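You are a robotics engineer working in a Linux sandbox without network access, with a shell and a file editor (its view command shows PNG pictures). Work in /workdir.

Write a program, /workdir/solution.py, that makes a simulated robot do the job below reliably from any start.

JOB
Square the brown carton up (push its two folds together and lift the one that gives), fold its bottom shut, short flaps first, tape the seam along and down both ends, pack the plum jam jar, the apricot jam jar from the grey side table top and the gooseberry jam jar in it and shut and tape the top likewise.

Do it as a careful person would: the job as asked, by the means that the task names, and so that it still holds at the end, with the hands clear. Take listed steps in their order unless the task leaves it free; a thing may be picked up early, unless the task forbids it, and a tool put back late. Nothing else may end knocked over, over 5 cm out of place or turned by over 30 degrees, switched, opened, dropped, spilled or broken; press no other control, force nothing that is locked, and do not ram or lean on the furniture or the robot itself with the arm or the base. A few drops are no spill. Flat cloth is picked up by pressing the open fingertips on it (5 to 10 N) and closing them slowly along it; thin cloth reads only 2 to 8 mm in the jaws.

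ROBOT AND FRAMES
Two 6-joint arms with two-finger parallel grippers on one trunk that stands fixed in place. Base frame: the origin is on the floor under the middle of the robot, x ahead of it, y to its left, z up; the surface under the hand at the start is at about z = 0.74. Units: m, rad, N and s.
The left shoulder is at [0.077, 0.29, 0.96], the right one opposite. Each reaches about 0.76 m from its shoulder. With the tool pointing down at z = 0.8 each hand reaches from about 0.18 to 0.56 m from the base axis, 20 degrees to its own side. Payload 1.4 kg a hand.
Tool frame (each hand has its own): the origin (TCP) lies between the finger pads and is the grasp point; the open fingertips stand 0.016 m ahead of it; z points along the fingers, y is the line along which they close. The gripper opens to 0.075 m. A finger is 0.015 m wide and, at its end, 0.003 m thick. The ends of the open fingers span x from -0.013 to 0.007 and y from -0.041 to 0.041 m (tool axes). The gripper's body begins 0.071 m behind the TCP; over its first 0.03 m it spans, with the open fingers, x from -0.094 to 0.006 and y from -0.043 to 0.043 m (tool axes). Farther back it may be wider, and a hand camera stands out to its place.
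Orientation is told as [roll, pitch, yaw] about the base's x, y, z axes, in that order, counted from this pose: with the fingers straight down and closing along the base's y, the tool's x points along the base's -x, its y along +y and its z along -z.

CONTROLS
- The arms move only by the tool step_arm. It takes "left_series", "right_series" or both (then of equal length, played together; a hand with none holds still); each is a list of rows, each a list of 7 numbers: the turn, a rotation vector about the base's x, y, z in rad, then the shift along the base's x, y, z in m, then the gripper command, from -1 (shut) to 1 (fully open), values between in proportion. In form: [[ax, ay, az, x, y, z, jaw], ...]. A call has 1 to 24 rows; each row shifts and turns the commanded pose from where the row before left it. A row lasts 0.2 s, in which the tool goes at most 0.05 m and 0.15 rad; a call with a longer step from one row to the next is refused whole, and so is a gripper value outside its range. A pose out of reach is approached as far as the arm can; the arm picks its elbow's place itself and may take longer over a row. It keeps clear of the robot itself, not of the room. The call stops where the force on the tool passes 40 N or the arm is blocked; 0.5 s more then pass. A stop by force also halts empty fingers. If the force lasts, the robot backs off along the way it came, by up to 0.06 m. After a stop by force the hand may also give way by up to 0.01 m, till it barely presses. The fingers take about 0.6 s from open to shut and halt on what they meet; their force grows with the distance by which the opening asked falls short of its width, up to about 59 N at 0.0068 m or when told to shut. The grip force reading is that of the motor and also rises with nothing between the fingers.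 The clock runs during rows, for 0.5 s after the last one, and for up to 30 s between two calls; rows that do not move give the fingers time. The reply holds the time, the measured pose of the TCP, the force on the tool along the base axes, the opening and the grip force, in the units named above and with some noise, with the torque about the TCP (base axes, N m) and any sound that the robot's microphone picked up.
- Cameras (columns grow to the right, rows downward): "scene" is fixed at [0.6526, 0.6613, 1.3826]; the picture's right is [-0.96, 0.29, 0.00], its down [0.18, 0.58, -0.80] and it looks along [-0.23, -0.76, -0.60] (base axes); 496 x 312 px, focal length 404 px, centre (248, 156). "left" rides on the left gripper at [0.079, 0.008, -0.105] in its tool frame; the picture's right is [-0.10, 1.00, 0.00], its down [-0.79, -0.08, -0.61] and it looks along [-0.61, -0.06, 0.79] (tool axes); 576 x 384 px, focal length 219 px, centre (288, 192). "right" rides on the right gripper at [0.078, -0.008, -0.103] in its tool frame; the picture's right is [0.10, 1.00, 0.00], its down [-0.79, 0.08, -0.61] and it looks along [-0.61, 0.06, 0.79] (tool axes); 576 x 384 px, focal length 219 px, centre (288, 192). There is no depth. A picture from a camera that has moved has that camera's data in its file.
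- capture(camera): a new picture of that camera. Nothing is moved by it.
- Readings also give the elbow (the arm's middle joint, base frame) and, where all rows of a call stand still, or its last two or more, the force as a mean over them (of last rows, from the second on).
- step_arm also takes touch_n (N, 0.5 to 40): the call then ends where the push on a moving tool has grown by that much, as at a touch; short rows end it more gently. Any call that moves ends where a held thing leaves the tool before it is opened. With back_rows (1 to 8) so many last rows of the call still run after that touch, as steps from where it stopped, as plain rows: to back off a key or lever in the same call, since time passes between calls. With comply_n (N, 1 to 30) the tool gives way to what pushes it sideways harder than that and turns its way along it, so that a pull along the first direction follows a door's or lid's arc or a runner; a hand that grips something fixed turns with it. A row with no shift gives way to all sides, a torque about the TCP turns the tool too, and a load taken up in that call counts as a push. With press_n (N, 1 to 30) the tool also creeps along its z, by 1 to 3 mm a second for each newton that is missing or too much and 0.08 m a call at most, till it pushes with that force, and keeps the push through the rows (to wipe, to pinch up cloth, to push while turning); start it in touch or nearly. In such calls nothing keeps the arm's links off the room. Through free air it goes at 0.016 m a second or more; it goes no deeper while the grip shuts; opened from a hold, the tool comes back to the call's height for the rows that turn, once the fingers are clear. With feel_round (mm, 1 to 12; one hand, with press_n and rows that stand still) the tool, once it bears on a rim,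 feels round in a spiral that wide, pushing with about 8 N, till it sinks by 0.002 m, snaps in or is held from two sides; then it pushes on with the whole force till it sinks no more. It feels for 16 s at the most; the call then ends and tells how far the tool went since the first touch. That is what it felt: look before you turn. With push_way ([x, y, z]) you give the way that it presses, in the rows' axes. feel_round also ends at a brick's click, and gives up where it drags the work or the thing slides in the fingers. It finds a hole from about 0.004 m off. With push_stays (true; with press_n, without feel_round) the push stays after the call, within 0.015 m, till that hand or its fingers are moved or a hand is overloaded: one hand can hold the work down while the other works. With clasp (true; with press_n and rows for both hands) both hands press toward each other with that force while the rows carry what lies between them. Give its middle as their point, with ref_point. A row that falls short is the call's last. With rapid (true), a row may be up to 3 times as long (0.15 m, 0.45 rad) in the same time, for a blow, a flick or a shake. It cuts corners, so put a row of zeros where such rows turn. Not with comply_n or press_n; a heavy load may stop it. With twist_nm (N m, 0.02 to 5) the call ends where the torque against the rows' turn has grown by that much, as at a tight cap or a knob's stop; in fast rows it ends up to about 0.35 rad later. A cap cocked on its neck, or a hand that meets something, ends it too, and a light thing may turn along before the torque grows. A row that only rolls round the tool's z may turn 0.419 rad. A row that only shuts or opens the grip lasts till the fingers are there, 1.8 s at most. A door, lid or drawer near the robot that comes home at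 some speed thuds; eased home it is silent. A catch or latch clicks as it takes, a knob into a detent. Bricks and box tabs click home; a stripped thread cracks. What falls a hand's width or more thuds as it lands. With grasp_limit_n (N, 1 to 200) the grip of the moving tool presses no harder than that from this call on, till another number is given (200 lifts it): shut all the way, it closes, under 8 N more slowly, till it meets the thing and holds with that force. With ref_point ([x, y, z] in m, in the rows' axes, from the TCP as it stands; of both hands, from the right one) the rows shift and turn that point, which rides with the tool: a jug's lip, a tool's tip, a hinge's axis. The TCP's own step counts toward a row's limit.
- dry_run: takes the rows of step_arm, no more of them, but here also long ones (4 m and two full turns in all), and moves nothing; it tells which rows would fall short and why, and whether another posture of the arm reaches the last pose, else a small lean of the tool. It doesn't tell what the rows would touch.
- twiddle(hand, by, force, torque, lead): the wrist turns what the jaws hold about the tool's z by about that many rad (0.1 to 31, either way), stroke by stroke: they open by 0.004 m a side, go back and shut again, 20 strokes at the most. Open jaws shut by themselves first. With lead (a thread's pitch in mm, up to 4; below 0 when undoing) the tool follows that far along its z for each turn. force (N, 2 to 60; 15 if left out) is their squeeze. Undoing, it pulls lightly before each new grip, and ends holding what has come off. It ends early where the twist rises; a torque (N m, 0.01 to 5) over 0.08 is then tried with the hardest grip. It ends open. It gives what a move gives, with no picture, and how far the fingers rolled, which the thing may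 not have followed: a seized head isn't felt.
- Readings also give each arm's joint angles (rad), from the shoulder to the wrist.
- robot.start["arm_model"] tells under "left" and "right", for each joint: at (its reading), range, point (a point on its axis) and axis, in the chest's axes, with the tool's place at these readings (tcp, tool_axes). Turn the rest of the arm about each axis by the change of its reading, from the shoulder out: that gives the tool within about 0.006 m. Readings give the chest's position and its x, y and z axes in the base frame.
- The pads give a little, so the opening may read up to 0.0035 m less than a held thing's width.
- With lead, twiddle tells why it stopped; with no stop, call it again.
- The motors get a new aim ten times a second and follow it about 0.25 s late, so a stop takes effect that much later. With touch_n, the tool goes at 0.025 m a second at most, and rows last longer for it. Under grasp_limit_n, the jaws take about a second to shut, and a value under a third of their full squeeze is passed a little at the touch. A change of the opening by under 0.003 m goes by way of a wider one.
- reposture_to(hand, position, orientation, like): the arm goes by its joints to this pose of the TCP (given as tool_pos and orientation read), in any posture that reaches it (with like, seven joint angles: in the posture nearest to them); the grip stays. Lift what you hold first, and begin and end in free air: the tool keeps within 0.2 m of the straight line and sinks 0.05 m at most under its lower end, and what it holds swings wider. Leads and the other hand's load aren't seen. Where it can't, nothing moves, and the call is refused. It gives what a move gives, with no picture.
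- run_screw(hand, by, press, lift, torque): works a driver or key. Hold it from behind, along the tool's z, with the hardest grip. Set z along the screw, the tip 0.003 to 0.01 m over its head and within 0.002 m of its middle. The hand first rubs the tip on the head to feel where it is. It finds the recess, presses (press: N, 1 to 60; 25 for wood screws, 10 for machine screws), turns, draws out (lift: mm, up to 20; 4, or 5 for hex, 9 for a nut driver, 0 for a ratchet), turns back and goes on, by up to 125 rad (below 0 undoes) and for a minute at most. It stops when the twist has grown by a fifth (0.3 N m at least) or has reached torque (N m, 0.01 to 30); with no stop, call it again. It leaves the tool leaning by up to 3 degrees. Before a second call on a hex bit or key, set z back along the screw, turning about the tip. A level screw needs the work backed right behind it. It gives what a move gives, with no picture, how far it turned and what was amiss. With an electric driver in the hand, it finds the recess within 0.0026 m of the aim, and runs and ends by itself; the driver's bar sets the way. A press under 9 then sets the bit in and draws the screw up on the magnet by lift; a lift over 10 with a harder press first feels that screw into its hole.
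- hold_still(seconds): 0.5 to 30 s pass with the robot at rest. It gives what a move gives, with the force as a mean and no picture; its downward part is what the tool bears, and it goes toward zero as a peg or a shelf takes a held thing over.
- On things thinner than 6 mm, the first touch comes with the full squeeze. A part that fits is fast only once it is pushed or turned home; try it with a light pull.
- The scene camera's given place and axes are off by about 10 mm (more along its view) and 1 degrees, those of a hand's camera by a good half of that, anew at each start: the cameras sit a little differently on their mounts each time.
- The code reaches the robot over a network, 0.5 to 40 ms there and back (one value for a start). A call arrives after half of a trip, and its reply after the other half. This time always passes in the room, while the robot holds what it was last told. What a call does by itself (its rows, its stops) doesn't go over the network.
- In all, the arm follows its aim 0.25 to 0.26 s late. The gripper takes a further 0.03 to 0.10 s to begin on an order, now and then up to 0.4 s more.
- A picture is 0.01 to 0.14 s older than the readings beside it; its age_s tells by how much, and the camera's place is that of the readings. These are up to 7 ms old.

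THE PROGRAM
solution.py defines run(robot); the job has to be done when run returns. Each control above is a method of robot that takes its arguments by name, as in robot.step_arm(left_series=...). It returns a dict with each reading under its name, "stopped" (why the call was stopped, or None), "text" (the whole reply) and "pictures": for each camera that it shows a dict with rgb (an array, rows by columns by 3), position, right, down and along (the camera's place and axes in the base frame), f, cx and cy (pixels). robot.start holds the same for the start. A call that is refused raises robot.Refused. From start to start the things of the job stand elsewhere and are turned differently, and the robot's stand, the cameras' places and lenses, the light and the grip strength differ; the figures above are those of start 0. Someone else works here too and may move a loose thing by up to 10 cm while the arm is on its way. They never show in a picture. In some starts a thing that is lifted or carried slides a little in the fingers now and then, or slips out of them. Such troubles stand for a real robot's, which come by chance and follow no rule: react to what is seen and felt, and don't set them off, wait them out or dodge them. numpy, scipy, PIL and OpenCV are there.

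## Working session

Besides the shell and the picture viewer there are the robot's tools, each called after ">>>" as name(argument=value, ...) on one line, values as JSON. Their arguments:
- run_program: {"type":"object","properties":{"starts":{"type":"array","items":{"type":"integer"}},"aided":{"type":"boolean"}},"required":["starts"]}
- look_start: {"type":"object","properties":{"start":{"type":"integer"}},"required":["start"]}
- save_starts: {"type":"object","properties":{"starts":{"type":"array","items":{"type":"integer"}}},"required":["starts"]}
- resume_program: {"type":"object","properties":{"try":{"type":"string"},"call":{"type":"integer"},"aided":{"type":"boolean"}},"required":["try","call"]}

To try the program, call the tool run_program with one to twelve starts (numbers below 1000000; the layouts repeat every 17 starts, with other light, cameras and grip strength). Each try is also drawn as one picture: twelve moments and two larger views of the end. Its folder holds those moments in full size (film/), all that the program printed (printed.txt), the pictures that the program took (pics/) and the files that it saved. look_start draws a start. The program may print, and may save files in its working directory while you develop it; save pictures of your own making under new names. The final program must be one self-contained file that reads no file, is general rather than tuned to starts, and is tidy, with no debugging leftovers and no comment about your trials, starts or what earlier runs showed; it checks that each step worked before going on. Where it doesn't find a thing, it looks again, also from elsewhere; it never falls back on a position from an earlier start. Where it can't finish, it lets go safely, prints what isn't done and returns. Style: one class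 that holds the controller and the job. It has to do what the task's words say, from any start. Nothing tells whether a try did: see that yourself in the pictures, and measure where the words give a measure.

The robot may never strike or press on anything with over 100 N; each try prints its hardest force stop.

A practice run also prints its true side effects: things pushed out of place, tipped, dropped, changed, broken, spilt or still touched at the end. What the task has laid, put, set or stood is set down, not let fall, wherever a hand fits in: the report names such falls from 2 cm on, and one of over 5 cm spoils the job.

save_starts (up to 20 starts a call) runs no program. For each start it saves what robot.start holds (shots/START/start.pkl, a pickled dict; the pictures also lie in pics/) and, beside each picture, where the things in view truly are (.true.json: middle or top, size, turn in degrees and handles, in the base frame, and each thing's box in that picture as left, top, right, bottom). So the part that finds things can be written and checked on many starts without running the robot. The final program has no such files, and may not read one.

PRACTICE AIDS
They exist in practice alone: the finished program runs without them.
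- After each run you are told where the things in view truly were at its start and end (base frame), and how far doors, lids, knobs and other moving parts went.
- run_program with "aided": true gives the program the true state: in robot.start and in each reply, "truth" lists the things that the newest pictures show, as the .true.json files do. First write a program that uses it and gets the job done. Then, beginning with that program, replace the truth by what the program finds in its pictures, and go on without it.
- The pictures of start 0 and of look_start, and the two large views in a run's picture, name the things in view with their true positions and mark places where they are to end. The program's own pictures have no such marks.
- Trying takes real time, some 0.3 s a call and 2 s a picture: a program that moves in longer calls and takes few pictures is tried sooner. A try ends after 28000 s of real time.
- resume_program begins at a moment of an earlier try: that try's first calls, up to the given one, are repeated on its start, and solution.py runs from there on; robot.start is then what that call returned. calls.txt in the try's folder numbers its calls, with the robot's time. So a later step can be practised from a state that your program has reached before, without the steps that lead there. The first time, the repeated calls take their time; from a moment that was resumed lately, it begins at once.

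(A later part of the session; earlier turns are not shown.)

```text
truly, at the start (base frame, m): brown carton middle [0.37, -0.051, 0.742], turned -132.0 degrees; plum jam jar middle [0.696, 0.103, 0.771], turned -53.0 degrees; brown carton inside top [0.339, -0.023, 0.813], turned -132.0 degrees; apricot jam jar middle [0.555, -0.027, 0.771], turned -89.0 degrees; gooseberry jam jar middle [0.508, 0.048, 0.771], turned -93.0 degrees; brown carton back wall middle [0.276, -0.155, 0.751], turned to 178.0 degrees (shut 90.0, open 0.0); brown carton back top flap middle [0.338, -0.211, 0.751], turned to 0.0 degrees (shut 90.0, open 0.0); brown carton back bottom flap middle [0.214, -0.099, 0.751], turned to 0.0 degrees (shut 90.0, open 0.0); brown carton left wall middle [0.39, -0.029, 0.748], turned to 2.0 degrees (shut 90.0, open 0.0); brown carton front top flap middle [0.432, -0.107, 0.742], turned to 0.0 degrees (shut 90.0, open 0.0); brown carton front bottom flap middle [0.308, 0.005, 0.742], turned to 0.0 degrees (shut 90.0, open 0.0); brown carton left bottom flap middle [0.331, 0.025, 0.748], turned to 0.0 degrees (shut 90.0, open 0.0); brown carton left top flap middle [0.449, -0.083, 0.748], turned to 0.0 degrees (shut 90.0, open 0.0); carton leaflet middle [0.54, -0.363, 0.873], turned -136.0 degrees; red tape gun middle [0.198, -0.444, 0.769], turned -40.0 degrees
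truly, at the end (base frame, m): brown carton middle [0.367, -0.109, 0.79], turned 136.0 degrees; red tape gun middle [0.203, -0.509, 0.769], turned 1.0 degrees; carton leaflet middle [0.54, -0.363, 0.873], turned -136.0 degrees; brown carton front top flap middle [0.392, -0.084, 0.838], turned to 90.2 degrees (shut 90.0, open 0.0); light switch rocker middle [0.589, -0.519, 1.193], turned to 7.0 degrees (shut -7.0, open 7.0); brown carton left top flap middle [0.461, -0.103, 0.834], turned to 90.2 degrees (shut 90.0, open 0.0); brown carton left wall middle [0.488, -0.127, 0.79], turned to 87.2 degrees (shut 90.0, open 0.0); brown carton back top flap middle [0.437, -0.027, 0.838], turned to 90.3 degrees (shut 90.0, open 0.0); brown carton right top flap middle [0.368, -0.008, 0.834], turned to 89.9 degrees (shut 90.0, open 0.0)
truly, parts that move: brown carton back wall turns from 90 (shut) to 0 (open) degrees: 178 at the start, 46.2 to 178 on the way, 92.8 at the end; brown carton back top flap turns from 90 (shut) to 0 (open) degrees: 0 at the start, -2.8 to 90.3 on the way, 90.3 at the end; brown carton back bottom flap turns from 90 (shut) to 0 (open) degrees: 0 at the start, -5 to 90.4 on the way, 90 at the end; brown carton left wall turns from 90 (shut) to 0 (open) degrees: 2 at the start, 2 to 133.8 on the way, 87.2 at the end; brown carton front top flap turns from 90 (shut) to 0 (open) degrees: 0 at the start, -0.9 to 90.4 on the way, 90.2 at the end; brown carton front bottom flap turns from 90 (shut) to 0 (open) degrees: 0 at the start, -4.4 to 90.5 on the way, 90 at the end; brown carton left bottom flap turns from 90 (shut) to 0 (open) degrees: 0 at the start, 0 to 152.9 on the way, 89.7 at the end; brown carton left top flap turns from 90 (shut) to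 0 (open) degrees: 0 at the start, 0 to 149.1 on the way, 90.2 at the end
Trying again: a flap does not give.
Done: the carton holds 3 jars and is taped at both ends.

start 73: the program ran to its end; ended at 1428 s after 822 calls; force stops 0; side effects: none; picture: runs/092_start73/film.png
truly, at the start (base frame, m): brown carton middle [0.315, -0.321, 0.742], turned -133.0 degrees; plum jam jar middle [0.543, -0.253, 0.771], turned -81.0 degrees; brown carton inside top [0.284, -0.292, 0.813], turned -133.0 degrees; apricot jam jar middle [0.47, -0.18, 0.771], turned -118.0 degrees; gooseberry jam jar middle [0.606, -0.073, 0.771], turned -56.0 degrees; brown carton left bottom flap middle [0.277, -0.244, 0.748], turned to 0.0 degrees (shut 90.0, open 0.0); brown carton front bottom flap middle [0.254, -0.264, 0.742], turned to 0.0 degrees (shut 90.0, open 0.0); brown carton left wall middle [0.335, -0.299, 0.748], turned to 2.0 degrees (shut 90.0, open 0.0); brown carton back bottom flap middle [0.158, -0.365, 0.751], turned to 0.0 degrees (shut 90.0, open 0.0); brown carton back wall middle [0.219, -0.423, 0.751], turned to 178.0 degrees (shut 90.0, open 0.0); brown carton left top flap middle [0.394, -0.354, 0.748], turned to 0.0 degrees (shut 90.0, open 0.0); brown carton front top flap middle [0.376, -0.379, 0.742], turned to 0.0 degrees (shut 90.0, open 0.0); brown carton right bottom flap middle [0.14, -0.39, 0.744], turned to -0.0 degrees (shut 90.0, open 0.0); brown carton right wall middle [0.198, -0.445, 0.744], turned to 2.0 degrees (shut 90.0, open 0.0); brown carton back top flap middle [0.28, -0.481, 0.751], turned to 0.0 degrees (shut 90.0, open 0.0); red tape gun middle [0.11, -0.567, 0.769], turned -39.0 degrees
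truly, at the end (base frame, m): brown carton middle [0.376, -0.194, 0.79], turned 129.0 degrees; dish cloth middle [0.557, 0.388, 0.915], its own corners [[0.518, 0.394, 0.901], [0.519, 0.32, 0.903], [0.66, 0.345, 0.901], [0.527, 0.514, 0.901]], 39% lying open; red tape gun middle [0.053, -0.57, 0.769], turned -18.0 degrees; carton leaflet middle [0.508, -0.559, 0.873], turned -134.0 degrees; brown carton front top flap middle [0.404, -0.172, 0.838], turned to 90.3 degrees (shut 90.0, open 0.0); brown carton right top flap middle [0.389, -0.094, 0.834], turned to 89.9 degrees (shut 90.0, open 0.0); brown carton back top flap middle [0.456, -0.121, 0.838], turned to 90.3 degrees (shut 90.0, open 0.0); kettle switch middle [0.686, 0.492, 0.938], turned to 0.0 degrees (shut 0.0, open 14.0); brown carton right wall middle [0.366, -0.067, 0.79], turned to 87.2 degrees (shut 90.0, open 0.0)
truly, parts that move: brown carton left bottom flap turns from 90 (shut) to 0 (open) degrees: 0 at the start, 0 to 150.5 on the way, 89.7 at the end; brown carton front bottom flap turns from 90 (shut) to 0 (open) degrees: 0 at the start, -2.8 to 90.4 on the way, 90 at the end; brown carton left wall turns from 90 (shut) to 0 (open) degrees: 2 at the start, 2 to 132.4 on the way, 87.2 at the end; brown carton back bottom flap turns from 90 (shut) to 0 (open) degrees: 0 at the start, -5.5 to 90.4 on the way, 90 at the end; brown carton back wall turns from 90 (shut) to 0 (open) degrees: 178 at the start, 47.6 to 178 on the way, 92.8 at the end; brown carton left top flap turns from 90 (shut) to 0 (open) degrees: 0 at the start, -0.2 to 152.7 on the way, 90 at the end; brown carton front top flap turns from 90 (shut) to 0 (open) degrees: 0 at the start, -0.7 to 90.4 on the way, 90.3 at the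 end; brown carton right bottom flap turns from 90 (shut) to 0 (open) degrees: -0 at the start, -0 to 151.2 on the way, 89.7 at the end
Done: the carton holds 3 jars and is taped at both ends.

start 75: the program ran to its end; ended at 1281 s after 710 calls; force stops 0; side effects: none; picture: runs/092_start75/film.png
truly, at the start (base frame, m): brown carton middle [0.357, -0.159, 0.742], turned -135.0 degrees; plum jam jar middle [0.462, -0.049, 0.771], turned 95.0 degrees; brown carton inside top [0.327, -0.129, 0.813], turned -135.0 degrees; apricot jam jar middle [0.545, 0.088, 0.771], turned -56.0 degrees; gooseberry jam jar middle [0.664, -0.063, 0.771], turned 29.0 degrees; brown carton back wall middle [0.258, -0.258, 0.751], turned to 178.0 degrees (shut 90.0, open 0.0); brown carton left wall middle [0.378, -0.138, 0.748], turned to 2.0 degrees (shut 90.0, open 0.0); brown carton front top flap middle [0.416, -0.218, 0.742], turned to 0.0 degrees (shut 90.0, open 0.0); brown carton back top flap middle [0.317, -0.317, 0.751], turned to 0.0 degrees (shut 90.0, open 0.0); brown carton left top flap middle [0.435, -0.194, 0.748], turned to 0.0 degrees (shut 90.0, open 0.0); brown carton front bottom flap middle [0.298, -0.1, 0.742], turned to 0.0 degrees (shut 90.0, open 0.0); brown carton left bottom flap middle [0.322, -0.081, 0.748], turned to 0.0 degrees (shut 90.0, open 0.0); brown carton back bottom flap middle [0.199, -0.199, 0.751], turned to 0.0 degrees (shut 90.0, open 0.0); carton leaflet middle [0.526, -0.427, 0.873], turned -135.0 degrees; red tape gun middle [0.166, -0.475, 0.769], turned -39.0 degrees
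truly, at the end (base frame, m): brown carton middle [0.366, -0.146, 0.79], turned 131.0 degrees; red tape gun middle [0.169, -0.525, 0.769], turned -4.0 degrees; carton leaflet middle [0.526, -0.427, 0.873], turned -135.0 degrees; brown carton front top flap middle [0.393, -0.123, 0.838], turned to 90.3 degrees (shut 90.0, open 0.0); brown carton left top flap middle [0.461, -0.148, 0.833], turned to 92.0 degrees (shut 90.0, open 0.0); brown carton left wall middle [0.485, -0.174, 0.79], turned to 87.2 degrees (shut 90.0, open 0.0); brown carton right top flap middle [0.376, -0.046, 0.834], turned to 89.9 degrees (shut 90.0, open 0.0); brown carton back top flap middle [0.444, -0.071, 0.838], turned to 90.3 degrees (shut 90.0, open 0.0)
truly, parts that move: brown carton back wall turns from 90 (shut) to 0 (open) degrees: 178 at the start, 45.7 to 178 on the way, 92.8 at the end; brown carton left wall turns from 90 (shut) to 0 (open) degrees: 2 at the start, 2 to 134.3 on the way, 87.2 at the end; brown carton front top flap turns from 90 (shut) to 0 (open) degrees: 0 at the start, -0.8 to 90.4 on the way, 90.3 at the end; brown carton back top flap turns from 90 (shut) to 0 (open) degrees: 0 at the start, -3.1 to 90.3 on the way, 90.3 at the end; brown carton left top flap turns from 90 (shut) to 0 (open) degrees: 0 at the start, -0.5 to 151.9 on the way, 92 at the end; brown carton front bottom flap turns from 90 (shut) to 0 (open) degrees: 0 at the start, -1.7 to 90.5 on the way, 90 at the end; brown carton left bottom flap turns from 90 (shut) to 0 (open) degrees: 0 at the start, 0 to 153.5 on the way, 90.3 at the end; brown carton back bottom flap turns from 90 (shut) to 0 (open) degrees: 0 at the start, -4.8 to 90.4 on the way, 90 at the end
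Done: the carton holds 3 jars and is taped at both ends.

start 76: the program ran to its end; ended at 1337 s after 774 calls; force stops 0; side effects: none; picture: runs/092_start76/film.png
truly, at the start (base frame, m): brown carton middle [0.428, -0.23, 0.742], turned -135.0 degrees; plum jam jar middle [0.544, -0.103, 0.771], turned -46.0 degrees; brown carton inside top [0.398, -0.2, 0.813], turned -135.0 degrees; apricot jam jar middle [0.622, -0.168, 0.771], turned 146.0 degrees; gooseberry jam jar middle [0.511, 0.038, 0.771], turned -129.0 degrees; brown carton back bottom flap middle [0.27, -0.269, 0.751], turned to 0.0 degrees (shut 90.0, open 0.0); brown carton right bottom flap middle [0.251, -0.294, 0.744], turned to -0.0 degrees (shut 90.0, open 0.0); brown carton back wall middle [0.329, -0.329, 0.751], turned to 178.0 degrees (shut 90.0, open 0.0); brown carton front bottom flap middle [0.369, -0.171, 0.742], turned to 0.0 degrees (shut 90.0, open 0.0); brown carton back top flap middle [0.388, -0.388, 0.751], turned to 0.0 degrees (shut 90.0, open 0.0); brown carton left bottom flap middle [0.393, -0.152, 0.748], turned to 0.0 degrees (shut 90.0, open 0.0); brown carton left wall middle [0.449, -0.209, 0.748], turned to 2.0 degrees (shut 90.0, open 0.0); brown carton front top flap middle [0.487, -0.289, 0.742], turned to 0.0 degrees (shut 90.0, open 0.0); brown carton left top flap middle [0.506, -0.265, 0.748], turned to 0.0 degrees (shut 90.0, open 0.0); red tape gun middle [0.237, -0.546, 0.769], turned -39.0 degrees; carton leaflet middle [0.597, -0.498, 0.873], turned -135.0 degrees
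truly, at the end (base frame, m): brown carton middle [0.495, -0.073, 0.79], turned -46.0 degrees; red tape gun middle [0.2, -0.58, 0.769], turned 3.0 degrees; brown carton back wall middle [0.396, -0.177, 0.79], turned to 92.7 degrees (shut 90.0, open 0.0); brown carton back top flap middle [0.422, -0.152, 0.838], turned to 90.2 degrees (shut 90.0, open 0.0); brown carton right top flap middle [0.491, -0.174, 0.832], turned to 93.8 degrees (shut 90.0, open 0.0); carton leaflet middle [0.597, -0.498, 0.873], turned -135.0 degrees; brown carton left top flap middle [0.401, -0.076, 0.834], turned to 90.0 degrees (shut 90.0, open 0.0); brown carton front top flap middle [0.469, -0.097, 0.838], turned to 90.3 degrees (shut 90.0, open 0.0); brown carton left wall middle [0.375, -0.052, 0.79], turned to 87.3 degrees (shut 90.0, open 0.0)
truly, parts that move: brown carton back bottom flap turns from 90 (shut) to 0 (open) degrees: 0 at the start, -6.2 to 90.4 on the way, 90 at the end; brown carton right bottom flap turns from 90 (shut) to 0 (open) degrees: -0 at the start, -0 to 153.3 on the way, 89.7 at the end; brown carton back wall turns from 90 (shut) to 0 (open) degrees: 178 at the start, 45.8 to 178 on the way, 92.7 at the end; brown carton front bottom flap turns from 90 (shut) to 0 (open) degrees: 0 at the start, -2.4 to 90.4 on the way, 90 at the end; brown carton back top flap turns from 90 (shut) to 0 (open) degrees: 0 at the start, -1.4 to 90.4 on the way, 90.2 at the end; brown carton left bottom flap turns from 90 (shut) to 0 (open) degrees: 0 at the start, 0 to 151.1 on the way, 89.7 at the end; brown carton left wall turns from 90 (shut) to 0 (open) degrees: 2 at the start, 2 to 134.2 on the way, 87.3 at the end; brown carton front top flap turns from 90 (shut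) to 0 (open) degrees: 0 at the start, -3.1 to 90.4 on the way, 90.3 at the end
Trying again: the right hand fell short of its aim.
Done: the carton holds 3 jars and is taped at both ends.

start 77: the program ran to its end; ended at 938 s after 555 calls; force stops 0; side effects: jam carton on the floor; picture: runs/092_start77/film.png
truly, at the start (base frame, m): brown carton middle [0.463, -0.194, 0.742], turned -135.0 degrees; plum jam jar middle [0.6, -0.095, 0.771], turned 144.0 degrees; brown carton inside top [0.433, -0.165, 0.813], turned -135.0 degrees; apricot jam jar middle [0.771, -0.179, 0.771], turned 136.0 degrees; gooseberry jam jar middle [0.723, -0.094, 0.771], turned -141.0 degrees; brown carton back bottom flap middle [0.305, -0.234, 0.751], turned to 0.0 degrees (shut 90.0, open 0.0); brown carton right bottom flap middle [0.286, -0.258, 0.744], turned to -0.0 degrees (shut 90.0, open 0.0); brown carton back wall middle [0.364, -0.293, 0.751], turned to 178.0 degrees (shut 90.0, open 0.0); brown carton front bottom flap middle [0.404, -0.135, 0.742], turned to 0.0 degrees (shut 90.0, open 0.0); brown carton left bottom flap middle [0.428, -0.117, 0.748], turned to 0.0 degrees (shut 90.0, open 0.0); brown carton left wall middle [0.484, -0.173, 0.748], turned to 2.0 degrees (shut 90.0, open 0.0); brown carton back top flap middle [0.424, -0.353, 0.751], turned to 0.0 degrees (shut 90.0, open 0.0); brown carton front top flap middle [0.522, -0.254, 0.742], turned to 0.0 degrees (shut 90.0, open 0.0); brown carton left top flap middle [0.541, -0.23, 0.748], turned to 0.0 degrees (shut 90.0, open 0.0); red tape gun middle [0.272, -0.511, 0.769], turned -39.0 degrees; carton leaflet middle [0.632, -0.462, 0.873], turned -135.0 degrees
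truly, at the end (base frame, m): plum jam jar middle [0.592, 0.079, 0.771], turned 158.0 degrees; apricot jam jar middle [0.659, 0.009, 0.771], turned 154.0 degrees; gooseberry jam jar middle [0.723, -0.094, 0.771], turned -141.0 degrees; red tape gun middle [0.261, -0.553, 0.769], turned 3.0 degrees; carton leaflet middle [0.632, -0.462, 0.873], turned -135.0 degrees
truly, parts that move: brown carton back bottom flap turns from 90 (shut) to 0 (open) degrees: 0 at the start, -1.7 to 91 on the way, 53.5 at the end; brown carton right bottom flap turns from 90 (shut) to 0 (open) degrees: -0 at the start, -0 to 152.9 on the way, 91.6 at the end; brown carton back wall turns from 90 (shut) to 0 (open) degrees: 178 at the start, 46.3 to 178 on the way, 92.8 at the end; brown carton front bottom flap turns from 90 (shut) to 0 (open) degrees: 0 at the start, -0.7 to 91.4 on the way, 53.6 at the end; brown carton left bottom flap turns from 90 (shut) to 0 (open) degrees: 0 at the start, 0 to 155.5 on the way, 93.7 at the end; brown carton left wall turns from 90 (shut) to 0 (open) degrees: 2 at the start, 2 to 133.7 on the way, 87.2 at the end; brown carton back top flap turns from 90 (shut) to 0 (open) degrees: 0 at the start, -3.4 to 3.1 on the way, -2 at the end; brown carton front top flap turns from 90 (shut) to 0 (open) degrees: 0 at the start, 0 to 13 on the way, 2.5 at the end
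Trying again: the left finger slipped off its flap.
Trying again: a move was cut short: stopped in row 3 (left hand): the arm was blocked (hand on something outside); the commanded pose is now the measured one.
Trying again: the tape was cut on the way.
Trying again: the carton is not to be seen.
Stopped: the right hand fell short of its aim. Not done: shutting and taping the bottom, turning the carton over, packing the plum jam jar, packing the apricot jam jar, packing the gooseberry jam jar, looking at the packed carton, shutting and taping the top.

start 79: the program ran to its end; ended at 1426 s after 834 calls; force stops 0; side effects: none; picture: runs/092_start79/film.png
truly, at the start (base frame, m): plum jam jar middle [0.58, 0.004, 0.771], turned -61.0 degrees; brown carton inside top [0.428, -0.1, 0.813], turned -158.0 degrees; apricot jam jar middle [0.694, 0.144, 0.771], turned -174.0 degrees; gooseberry jam jar middle [0.541, 0.09, 0.771], turned -60.0 degrees; brown carton back bottom flap middle [0.282, -0.114, 0.751], turned to 0.0 degrees (shut 90.0, open 0.0); brown carton back wall middle [0.313, -0.192, 0.751], turned to 178.0 degrees (shut 90.0, open 0.0); brown carton front bottom flap middle [0.412, -0.062, 0.742], turned to 0.0 degrees (shut 90.0, open 0.0); brown carton left bottom flap middle [0.441, -0.054, 0.748], turned to 0.0 degrees (shut 90.0, open 0.0); brown carton back top flap middle [0.344, -0.269, 0.751], turned to 0.0 degrees (shut 90.0, open 0.0); brown carton left wall middle [0.471, -0.128, 0.748], turned to 2.0 degrees (shut 90.0, open 0.0); brown carton front top flap middle [0.474, -0.217, 0.742], turned to 0.0 degrees (shut 90.0, open 0.0); brown carton left top flap middle [0.501, -0.202, 0.748], turned to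 0.0 degrees (shut 90.0, open 0.0); red tape gun middle [0.257, -0.435, 0.769], turned -45.0 degrees; carton leaflet middle [0.67, -0.292, 0.873], turned -131.0 degrees; dish cloth middle [0.664, 0.565, 0.915], its own corners [[0.625, 0.57, 0.901], [0.625, 0.496, 0.903], [0.766, 0.521, 0.901], [0.633, 0.691, 0.901]], 39% lying open
truly, at the end (base frame, m): brown carton middle [0.487, -0.037, 0.79], turned -47.0 degrees; red tape gun middle [0.26, -0.481, 0.769], turned 28.0 degrees; brown carton back wall middle [0.387, -0.14, 0.79], turned to 92.7 degrees (shut 90.0, open 0.0); brown carton back top flap middle [0.413, -0.115, 0.838], turned to 90.2 degrees (shut 90.0, open 0.0); brown carton right top flap middle [0.481, -0.137, 0.832], turned to 94.2 degrees (shut 90.0, open 0.0); brown carton right wall middle [0.507, -0.162, 0.79], turned to 87.3 degrees (shut 90.0, open 0.0); brown carton left top flap middle [0.392, -0.039, 0.834], turned to 90.0 degrees (shut 90.0, open 0.0); brown carton front top flap middle [0.461, -0.061, 0.838], turned to 90.3 degrees (shut 90.0, open 0.0); carton leaflet middle [0.67, -0.292, 0.873], turned -131.0 degrees
truly, parts that move: brown carton back bottom flap turns from 90 (shut) to 0 (open) degrees: 0 at the start, -1.5 to 90.5 on the way, 90 at the end; brown carton back wall turns from 90 (shut) to 0 (open) degrees: 178 at the start, 45.4 to 178 on the way, 92.7 at the end; brown carton front bottom flap turns from 90 (shut) to 0 (open) degrees: 0 at the start, -0.1 to 90.4 on the way, 90 at the end; brown carton left bottom flap turns from 90 (shut) to 0 (open) degrees: 0 at the start, 0 to 154.1 on the way, 89.7 at the end; brown carton back top flap turns from 90 (shut) to 0 (open) degrees: 0 at the start, -3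 to 90.4 on the way, 90.2 at the end; brown carton left wall turns from 90 (shut) to 0 (open) degrees: 2 at the start, 2 to 134.6 on the way, 87.3 at the end; brown carton front top flap turns from 90 (shut) to 0 (open) degrees: 0 at the start, -0.4 to 90.3 on the way, 90.3 at the end; brown carton left top flap turns from 90 (shut) to 0 (open) degrees: 0 at the start, 0 to 106.6 on the way, 90 at the end
Trying again: a flap does not give.
Done: the carton holds 3 jars and is taped at both ends.

start 82: the program ran to its end; ended at 733 s after 422 calls; force stops 0; side effects: none; picture: runs/092_start82/film.png
truly, at the start (base frame, m): brown carton middle [0.428, -0.23, 0.742], turned -135.0 degrees; plum jam jar middle [0.648, 0.025, 0.771], turned -31.0 degrees; brown carton inside top [0.398, -0.2, 0.813], turned -135.0 degrees; apricot jam jar middle [0.463, -0.077, 0.771], turned 134.0 degrees; gooseberry jam jar middle [0.737, -0.074, 0.771], turned -44.0 degrees; brown carton back wall middle [0.329, -0.329, 0.751], turned to 178.0 degrees (shut 90.0, open 0.0); brown carton back bottom flap middle [0.27, -0.269, 0.751], turned to 0.0 degrees (shut 90.0, open 0.0); brown carton back top flap middle [0.388, -0.388, 0.751], turned to 0.0 degrees (shut 90.0, open 0.0); brown carton right bottom flap middle [0.251, -0.294, 0.744], turned to -0.0 degrees (shut 90.0, open 0.0); brown carton left wall middle [0.449, -0.209, 0.748], turned to 2.0 degrees (shut 90.0, open 0.0); brown carton front bottom flap middle [0.369, -0.171, 0.742], turned to 0.0 degrees (shut 90.0, open 0.0); brown carton front top flap middle [0.487, -0.289, 0.742], turned to 0.0 degrees (shut 90.0, open 0.0); brown carton left bottom flap middle [0.393, -0.152,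 0.748], turned to 0.0 degrees (shut 90.0, open 0.0); brown carton left top flap middle [0.506, -0.265, 0.748], turned to 0.0 degrees (shut 90.0, open 0.0); carton leaflet middle [0.597, -0.498, 0.873], turned -135.0 degrees; red tape gun middle [0.237, -0.546, 0.769], turned -39.0 degrees
truly, at the end (base frame, m): brown carton middle [0.453, -0.191, 0.859], turned -24.0 degrees; plum jam jar middle [0.648, 0.025, 0.771], turned -31.0 degrees; brown carton inside top [0.482, -0.125, 0.901], turned -24.0 degrees; apricot jam jar middle [0.58, 0.094, 0.771], turned 125.0 degrees; gooseberry jam jar middle [0.737, -0.074, 0.771], turned -44.0 degrees; red tape gun middle [0.209, -0.576, 0.769], turned 2.0 degrees; brown carton front bottom flap middle [0.468, -0.158, 0.907], turned to 90.3 degrees (shut 90.0, open 0.0); brown carton left bottom flap middle [0.424, -0.101, 0.902], turned to 91.7 degrees (shut 90.0, open 0.0); brown carton front top flap middle [0.453, -0.191, 0.775], turned to 1.0 degrees (shut 90.0, open 0.0); carton leaflet middle [0.597, -0.498, 0.873], turned -135.0 degrees; brown carton left wall middle [0.392, -0.086, 0.859], turned to 87.2 degrees (shut 90.0, open 0.0); brown carton right bottom flap middle [0.546, -0.152, 0.903], turned to 90.9 degrees (shut 90.0, open 0.0); brown carton back bottom flap middle [0.502, -0.095, 0.907], turned to 90.3 degrees (shut 90.0, open 0.0); brown carton left top flap middle [0.392, -0.086, 0.779], turned to 0.0 degrees (shut 90.0, open 0.0); brown carton right wall middle [0.578, -0.168, 0.859], turned to 87.2 degrees (shut 90.0, open 0.0); brown carton right top flap middle [0.578, -0.168, 0.779], turned to -0.0 degrees (shut 90.0, open 0.0)
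truly, parts that move: brown carton back wall turns from 90 (shut) to 0 (open) degrees: 178 at the start, 45.3 to 178 on the way, 92.8 at the end; brown carton back bottom flap turns from 90 (shut) to 0 (open) degrees: 0 at the start, -1.9 to 90.4 on the way, 90.3 at the end; brown carton back top flap turns from 90 (shut) to 0 (open) degrees: 0 at the start, -1.8 to 1.8 on the way, -0.1 at the end; brown carton right bottom flap turns from 90 (shut) to 0 (open) degrees: -0 at the start, -0 to 152.2 on the way, 90.9 at the end; brown carton left wall turns from 90 (shut) to 0 (open) degrees: 2 at the start, 2 to 134.7 on the way, 87.2 at the end; brown carton front bottom flap turns from 90 (shut) to 0 (open) degrees: 0 at the start, -2.7 to 90.4 on the way, 90.3 at the end; brown carton front top flap turns from 90 (shut) to 0 (open) degrees: 0 at the start, -0.4 to 8.9 on the way, 1 at the end; brown carton left bottom flap turns from 90 (shut) to 0 (open) degrees: 0 at the start, 0 to 155.9 on the way, 91.7 at the end
Trying again: the tape was cut on the way.
Trying again: no flap to carry the carton by is in reach.
Trying again: no flap to carry the carton by is in reach.
Trying again: no flap to carry the carton by is in reach.
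Stopped: no flap to carry the carton by is in reach. Not done: shutting and taping the bottom, turning the carton over, packing the plum jam jar, packing the apricot jam jar, packing the gooseberry jam jar, looking at the packed carton, shutting and taping the top.

start 83: the program ran to its end; ended at 1338 s after 757 calls; force stops 0; side effects: none; picture: runs/092_start83/film.png
truly, at the start (base frame, m): brown carton middle [0.428, -0.141, 0.742], turned -141.0 degrees; plum jam jar middle [0.575, -0.079, 0.771], turned -46.0 degrees; brown carton inside top [0.402, -0.109, 0.813], turned -141.0 degrees; apricot jam jar middle [0.416, 0.033, 0.772], turned 118.0 degrees; gooseberry jam jar middle [0.627, -0.14, 0.771], turned 169.0 degrees; brown carton back top flap middle [0.372, -0.294, 0.751], turned to 0.0 degrees (shut 90.0, open 0.0); brown carton back wall middle [0.319, -0.229, 0.751], turned to 178.0 degrees (shut 90.0, open 0.0); brown carton back bottom flap middle [0.267, -0.164, 0.751], turned to 0.0 degrees (shut 90.0, open 0.0); carton leaflet middle [0.526, -0.427, 0.873], turned -135.0 degrees; red tape gun middle [0.139, -0.442, 0.769], turned -50.0 degrees; brown carton left bottom flap middle [0.401, -0.06, 0.748], turned to 0.0 degrees (shut 90.0, open 0.0); brown carton front bottom flap middle [0.375, -0.076, 0.742], turned to -0.0 degrees (shut 90.0, open 0.0); brown carton front top flap middle [0.481, -0.207, 0.742], turned to 0.0 degrees (shut 90.0, open 0.0); brown carton left top flap middle [0.502, -0.185, 0.748], turned to 0.0 degrees (shut 90.0, open 0.0); brown carton left wall middle [0.452, -0.122, 0.748], turned to 2.0 degrees (shut 90.0, open 0.0)
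truly, at the end (base frame, m): brown carton middle [0.358, -0.14, 0.79], turned 133.0 degrees; red tape gun middle [0.171, -0.542, 0.769], turned -9.0 degrees; carton leaflet middle [0.526, -0.427, 0.873], turned -135.0 degrees; brown carton front top flap middle [0.384, -0.115, 0.838], turned to 90.3 degrees (shut 90.0, open 0.0); light switch rocker middle [0.554, -0.554, 1.193], turned to 7.0 degrees (shut -7.0, open 7.0); brown carton left top flap middle [0.452, -0.137, 0.833], turned to 91.7 degrees (shut 90.0, open 0.0); brown carton left wall middle [0.478, -0.162, 0.79], turned to 87.3 degrees (shut 90.0, open 0.0); brown carton right top flap middle [0.363, -0.039, 0.834], turned to 90.0 degrees (shut 90.0, open 0.0); brown carton back top flap middle [0.432, -0.061, 0.838], turned to 90.3 degrees (shut 90.0, open 0.0)
truly, parts that move: brown carton back top flap turns from 90 (shut) to 0 (open) degrees: 0 at the start, -1.5 to 90.3 on the way, 90.3 at the end; brown carton back wall turns from 90 (shut) to 0 (open) degrees: 178 at the start, 45.4 to 178 on the way, 92.7 at the end; brown carton back bottom flap turns from 90 (shut) to 0 (open) degrees: 0 at the start, -5.6 to 90.4 on the way, 90 at the end; brown carton left bottom flap turns from 90 (shut) to 0 (open) degrees: 0 at the start, 0 to 154.1 on the way, 90.6 at the end; brown carton front bottom flap turns from 90 (shut) to 0 (open) degrees: -0 at the start, -0.1 to 90.5 on the way, 90 at the end; brown carton front top flap turns from 90 (shut) to 0 (open) degrees: 0 at the start, -0.4 to 90.4 on the way, 90.3 at the end; brown carton left top flap turns from 90 (shut) to 0 (open) degrees: 0 at the start, 0 to 153.1 on the way, 91.7 at the end; brown carton left wall turns from 90 (shut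) to 0 (open) degrees: 2 at the start, 2 to 134.6 on the way, 87.3 at the end
Done: the carton holds 3 jars and is taped at both ends.

start 84: the program ran to its end; ended at 1294 s after 728 calls; force stops 0; side effects: none; picture: runs/092_start84/film.png
truly, at the start (base frame, m): plum jam jar middle [0.561, -0.167, 0.771], turned 132.0 degrees; brown carton inside top [0.39, -0.231, 0.813], turned -141.0 degrees; apricot jam jar middle [0.782, -0.21, 0.771], turned -147.0 degrees; gooseberry jam jar middle [0.557, -0.038, 0.771], turned 15.0 degrees; brown carton back bottom flap middle [0.254, -0.285, 0.751], turned to 0.0 degrees (shut 90.0, open 0.0); brown carton back wall middle [0.307, -0.351, 0.751], turned to 178.0 degrees (shut 90.0, open 0.0); brown carton right bottom flap middle [0.233, -0.307, 0.744], turned to -0.0 degrees (shut 90.0, open 0.0); brown carton front bottom flap middle [0.364, -0.198, 0.742], turned to 0.0 degrees (shut 90.0, open 0.0); brown carton left bottom flap middle [0.39, -0.182, 0.748], turned to 0.0 degrees (shut 90.0, open 0.0); brown carton left wall middle [0.44, -0.245, 0.748], turned to 2.0 degrees (shut 90.0, open 0.0); brown carton back top flap middle [0.359, -0.416, 0.751], turned to 0.0 degrees (shut 90.0, open 0.0); brown carton front top flap middle [0.468, -0.329, 0.742], turned to 0.0 degrees (shut 90.0, open 0.0); brown carton left top flap middle [0.489, -0.307, 0.748], turned to 0.0 degrees (shut 90.0, open 0.0); carton leaflet middle [0.563, -0.512, 0.873], turned -131.0 degrees
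truly, at the end (base frame, m): brown carton middle [0.513, -0.125, 0.79], turned -49.0 degrees; brown carton back wall middle [0.409, -0.225, 0.79], turned to 92.7 degrees (shut 90.0, open 0.0); brown carton back top flap middle [0.436, -0.201, 0.838], turned to 90.1 degrees (shut 90.0, open 0.0); red tape gun middle [0.216, -0.66, 0.769], turned 10.0 degrees; carton leaflet middle [0.563, -0.512, 0.873], turned -131.0 degrees; brown carton left top flap middle [0.418, -0.124, 0.834], turned to 90.0 degrees (shut 90.0, open 0.0); brown carton front top flap middle [0.486, -0.149, 0.838], turned to 90.3 degrees (shut 90.0, open 0.0); brown carton left wall middle [0.394, -0.099, 0.79], turned to 87.3 degrees (shut 90.0, open 0.0)
truly, parts that move: brown carton back bottom flap turns from 90 (shut) to 0 (open) degrees: 0 at the start, -6.8 to 90.5 on the way, 90 at the end; brown carton back wall turns from 90 (shut) to 0 (open) degrees: 178 at the start, 45 to 178 on the way, 92.7 at the end; brown carton right bottom flap turns from 90 (shut) to 0 (open) degrees: -0 at the start, -0 to 153.2 on the way, 90.2 at the end; brown carton front bottom flap turns from 90 (shut) to 0 (open) degrees: 0 at the start, -0.1 to 90.4 on the way, 90 at the end; brown carton left bottom flap turns from 90 (shut) to 0 (open) degrees: 0 at the start, 0 to 153.8 on the way, 89.7 at the end; brown carton left wall turns from 90 (shut) to 0 (open) degrees: 2 at the start, 2 to 135 on the way, 87.3 at the end; brown carton back top flap turns from 90 (shut) to 0 (open) degrees: 0 at the start, -0.6 to 90.4 on the way, 90.1 at the end; brown carton front top flap turns from 90 (shut) to 0 (open) degrees: 0 at the start, -2.5 to 90.3 on the way, 90.3 at the end
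Done: the carton holds 3 jars and is taped at both ends.
```

```bash
cd /workdir; cat src/f_tape.py; for s in 77 82; do ls runs/092_start$s/pics | grep png | tail -n +36 | tr '\n' ' '; echo; done
```

```text
    # ------------------------------------------------------------ the tape gun

    def note_gun(self, middle, axes):
        self.gun = middle, axes
        self.obstacles['gun'] = lambda P: gun_distance((P - middle) @ axes)

    def gun_grips(self, middles, axes):
        """Poses over and round the handle of a gun that lies in any number of ways."""
        return (middles + axes @ GUN_GRIP)[:, None] + vec(0.07, 0)[:, None] * UP, (axes @ GUN_IN_TOOL.T)[:, None]

    def ready_gun(self):
        """Drag the gun by its roll till it lies out of the way, with its handle handy."""
        for _ in range(4):
            self.refind_gun()
            middle, axes = self.gun
            roll, outline = middle + axes @ ROLL, (GUN_BALLS[:, :3] - ROLL) @ axes.T
            x, y, angle = grid(np.arange(-0.15, 0.16, 0.03), np.arange(-0.15, 0.16, 0.03), np.arange(-1.95, 2, 0.15))
            by = np.column_stack([x, y, 0 * x])
            share = np.linspace(0.2, 1, 5)[:, None, None]
            swept = (roll + share * by)[:, :, None] + outline @ np.swapaxes(turn(share * angle[:, None] * UP), -1, -2)
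            room = np.min([distance(swept) for name, distance in self.obstacles.items() if name != 'gun'], 0) - GUN_BALLS[:, 3]
            apart = (self.carton_distance(swept) - GUN_BALLS[:, 3]).min(2)
            cost = 3 * np.hypot(x, y) + 0.15 * np.abs(angle) + 10 * np.maximum(0.06 - apart[-1], 0)
            cost += 10 * np.maximum(0.16 - (self.off_station(swept[-1]) - GUN_BALLS[:, 3]).min(1), 0)
            cost += 9 * ((room.min((0, 2)) < 0.015) | (apart.min(0) < 0.02) | (self.inside_strip(roll + by) < 0.04))
            cost += 30 * np.maximum(0.015 - (trunk_distance(swept[-1] + 0.07 * UP) - GUN_BALLS[:, 3]).min(1), 0)
            cost -= 0.5 * (np.hypot(x, y) + np.abs(angle) < 0.01)
            turned = turn(angle[:, None] * UP) @ axes
            p, R = self.gun_grips(roll + by - turned @ ROLL, turned)
            cost += 60 * np.maximum(0.028 - self.trunk_room('right', self.posture('right', p[:, 1], R[:, 0]), 0.056), 0)
            i = self.choose('the tape gun', 'right', p, R, cost, 0.056, ignore=['gun', 'arm'])
            if np.hypot(x[i], y[i]) + abs(angle[i]) < 0.01:
                return
            self.drag('gun', roll + 0.025 * UP, by[i], angle[i], 4.0, 0.05, pinch=True)
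            self.note_gun(roll + by[i] - turned[i] @ ROLL, turned[i])
        raise Unfinished('the tape gun could not be turned to hand')

    def take_gun(self):
        """Grip the lying gun by its handle, bring it upright to the end wall and see how it sits in the fingers."""
        def grip():
            return self.gun[0] + self.gun[1] @ GUN_GRIP, self.gun[1] @ GUN_IN_TOOL.T

        was, R = grip()
        self.travel('right', was + 0.07 * UP, R, jaw=0.5)
        if not self.spot_gun([self.look('right')]):
            self.confirm_gun('right')
        p, R = grip(); print('     regrip',f((p-was)*1000,1))
        if np.linalg.norm(p - was) > 0.02:
            raise Slipped('the tape gun is not where it was')
        self.go(right=[(p + 0.05 * UP, R), (p, R)], step=0.012)
        self.settle('right')
        self.stay(6, jaws={'right': -1.0}); self.show('right')
        if not 0.016 < self.width('right') < 0.03:
            raise Slipped('the fingers missed the handle of the tape gun')
        level, (top, way) = self.spot_sag(), self.seam()
        self.take_up('right', 'gun', 4.0, gun_in_hand(vec(0.03, -0.005, 0)), gun_in_hand(ROLLER),
                     np.column_stack([gun_in_hand(GUN_BALLS[:, :3]), GUN_BALLS[:, 3]]))
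        self.shift('right', 0.06 * UP, step=0.008)
        self.travel('right', *self.gun_pose(top - (LONG / 2 + 0.036) * way - 0.05 * UP, way, np.radians(97)))
        sag = max(self.spot_sag() - level - 0.005, 0); print('     sag %.1f level %.1f'%(sag*57.3,level*57.3))
        if sag > 0.12:
            raise Slipped('the tape gun has slid in the fingers')
        self.held['right'].update(sag=sag, point=gun_in_hand(ROLLER, sag))

    def gun_pose(self, roller, way, lean):
        """Tool pose with the roller at a place and the gun's handle raised by lean from the way it is drawn."""
        axes = frame(np.cross(UP, way), x=-np.cos(lean) * way - np.sin(lean) * UP)
        R = axes @ turn(-self.held['right'].get('sag', 0) * Y) @ GUN_IN_TOOL.T
        return roller - R @ self.held['right']['point'], R

    def roller(self):
        p, R = self.pose('right')
        return p + R @ self.held['right']['point']

    def plan_steadying(self, top, way, gun_postures):
        """Poses that bring one pad of the left hand down on the far flap, clear of the passing gun."""
        across = np.cross(way, UP)
        azimuth, tilt, roll, along = grid(bearing(-across) + np.arange(-0.2, 0.91, 0.1), np.arange(0.6, 1.15, 0.1),
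                                          (-np.pi / 2, np.pi / 2), (0.0, 0.02, 0.04, 0.06, 0.075))
        R = leaning(azimuth, tilt, roll)
        upper = np.sign(R[:, 2, 1, None]) * Y * 0.0375
        p = top + along[:, None] * way + 0.052 * across - spin(R, TIP + upper)
        lower = (p + spin(R, TIP - upper * 1.1) - top) @ across - 0.01 * np.abs(R[:, :, 0] @ across)
        p = np.repeat(p[:, None], len(gun_postures), 1)
        i = self.choose('the far flap, beside the gun,', 'left', p, R[:, None], 9 * (lower < SHORT / 2 + CARD + 0.004) + 3 * np.abs(along - 0.04), 0.075, 0.02,
                        ignore=['carton'], other=gun_postures)
        print('steady',f(np.r_[azimuth[i]-bearing(-across),tilt[i],roll[i],along[i],lower[i]],3))
        return [(p[i, 0] + 0.02 * UP + 0.012 * across, R[i]), (p[i, 0] + 0.008 * UP, R[i]), (p[i, 0], R[i])]

    def tape_seam(self):
        """Draw one strip up the end wall, along the seam and down the other end wall."""
        top, way = self.seam()
        radius, half, press = ROLLER_RADIUS, LONG / 2 + CARD, 6.0

        def pose(x, z, lean):
            return self.gun_pose(top + x * way + z * UP, way, np.radians(lean))

        def draw(x, z, lean, push=None, step=0.005, rest=0, counter=None, via=()):
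            pushes = {} if push is None else {'right': push[0] * way + push[1] * UP}
            paths = {'right': [pose(*place) for place in (*via, (x, z, lean))]}
            if counter is not None:
                pushes['left'], paths['left'] = counter[0] * way + counter[1] * UP, [self.aimed('left')]
            self.go(**paths, step=step, swing=0.05, pushes=pushes, rest=rest); Taper(self,top,way).rep('%d %d'%(x*1000,z*1000))
            return (self.roller() - top) @ way, (self.roller() - top) @ UP

        ahead = [(-0.03, radius, 90), (0.01, radius, 80), (0.05, radius, 68), (half, radius, 50), (half + radius, -0.04, 40), (half + 0.045, -0.03, 59)]
        steadying = self.plan_steadying(top, way, np.array([self.posture('right', *pose(*a)) for a in ahead]))
        start = -half - radius
        draw(start - 0.006, -0.05, 97)
        self.settle('right')
        for start in start + vec(0, 0.006, 0.012, 0.018):
            draw(start, -0.05, 97, (press, 0), rest=4, counter=(-2, -19))
            if self.exerted('right') @ way > 0.6 * press:
                break
            if self.lag('right') @ way < -0.025:
                raise Unfinished('the roller did not meet the end wall')
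        self.heard.clear()
        wall = draw(start, -0.003, 97, (press, 1))[0]
        if 'rip' not in self.heard:
            draw(wall - 0.03, -0.003, 97, (0, 0), counter=(0, -12))
            raise Unfinished('the tape did not catch on the end wall')
        self.heard.clear()
        half += min(wall + half + radius - 0.005, 0)
        draw(wall + 0.002, radius + 0.008, 97, (1.2, 0), 0.003)
        edge = wall + radius - 0.004
        draw(edge + 0.006, radius + 0.008, 97, (0.3, 0), 0.003, counter=(0, -12))
        draw(edge + 0.008, radius, 97, (0.3, -press), 0.002)
        level = draw(-0.03, radius, 90)[1]; self.ck('half')
        self.shift('left', -0.04 * self.aimed('left')[1][:, 2], step=0.008, pushes={'left': np.zeros(3)})
        self.travel('left', *steadying[0], jaw=1.0)
        self.go(left=steadying[1:], step=0.004)
        self.stay(3, pushes={'left': -11 * UP})
        x = draw(half - 0.022, level, 54, via=np.linspace((-0.03, level, 90), (half - 0.022, level, 54), 5)[1:-1])[0]
        x = draw(2 * half - 0.032 - x, level, 50)[0]; self.ck('edge')
        torn = 'snap' in self.heard
        draw(x, level, 50, (0, -0.5), rest=2)
        wall = half + radius - 0.003
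        draw(wall + 0.007, level, 45, (0, 0), 0.003)
        draw(wall + 0.007, -0.012, 40, (0, 0), 0.003)
        self.settle('right', within=0.002)
        draw(wall, -0.014, 40, (-press, -0.5), 0.001, rest=2, counter=(3, -12))
        draw(wall, -0.053, 40, (-press, -1)); self.ck('down')
        draw(wall, -0.055, 59, (-0.8 * press, -1), via=[(wall, -0.054, 50)])
        draw(wall + 0.002, -0.055, 59, (0, 0), 0.002, rest=2, counter=(0, -11))
        draw(wall + 0.035, -0.03, 59)
        self.go(left=steadying[1::-1], step=0.006, pushes={'left': np.zeros(3)})
        self.park('left')
        self.go(right=[pose(wall + 0.03, 0.05, 59), pose(0.0, 0.06, 65)], step=0.012, swing=0.05)
        if torn:
            raise Unfinished('the tape was cut on the way')

    def check_tape(self):
        """Look at both ends: the strip has to show along the seam and down the end wall."""
        way = self.seam()[1]
        views = [self.look_at(hand, self.corners()[::5], facing=-SIDE[hand] * way) for hand in HANDS]
        if not self.spot_carton(views):
            self.refind_carton()
        top, way = self.seam()
        across = np.cross(way, UP)
        seam = np.fmax(*(contrast(view, top + np.linspace(-0.09, 0.09, 10)[:, None] * way, across) for view in views)); print('     tape seam',f(seam*100))
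        bare = np.sum(seam < 0.08) >= 4
        for view in views:
            end = -SIDE[view['name']] * way
            corner = top + (LONG / 2 + CARD) * end; print('     tape wall %.2f'%(unit(view['place'] - corner) @ end),f(100*contrast(view, corner - vec(0.012, 0.022)[:, None] * UP, across)))
            if unit(view['place'] - corner) @ end > 0.35:
                bare |= np.all(contrast(view, corner - vec(0.012, 0.022)[:, None] * UP, across) < 0.07)
        if bare:
            raise Unfinished('the tape does not lie as it should')
203_right.png 209_left.png 221_left.png 224_right.png 229_right.png 239_left.png 243_right.png 247_left.png 270_left.png 273_right.png 293_left.png 296_right.png 316_left.png 319_right.png 322_right.png 326_right.png 362_left.png 365_right.png 369_right.png 381_left.png 384_right.png 387_right.png 390_left.png 402_right.png 453_left.png 456_right.png 459_right.png 464_right.png 511_right.png 514_right.png 517_right.png 525_right.png 531_right.png 578_left.png 581_right.png 585_left.png 588_right.png 589_scene.png 592_left.png 595_right.png 
164_right.png 175_left.png 216_left.png 219_right.png 225_left.png 237_left.png 240_right.png 245_left.png 269_left.png 272_right.png 293_left.png 296_right.png 316_left.png 319_right.png 322_right.png 326_right.png 368_right.png 371_right.png 374_right.png 380_right.png 386_right.png 429_left.png 433_right.png 440_left.png 443_right.png 449_left.png 452_right.png 458_left.png 462_right.png 
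```

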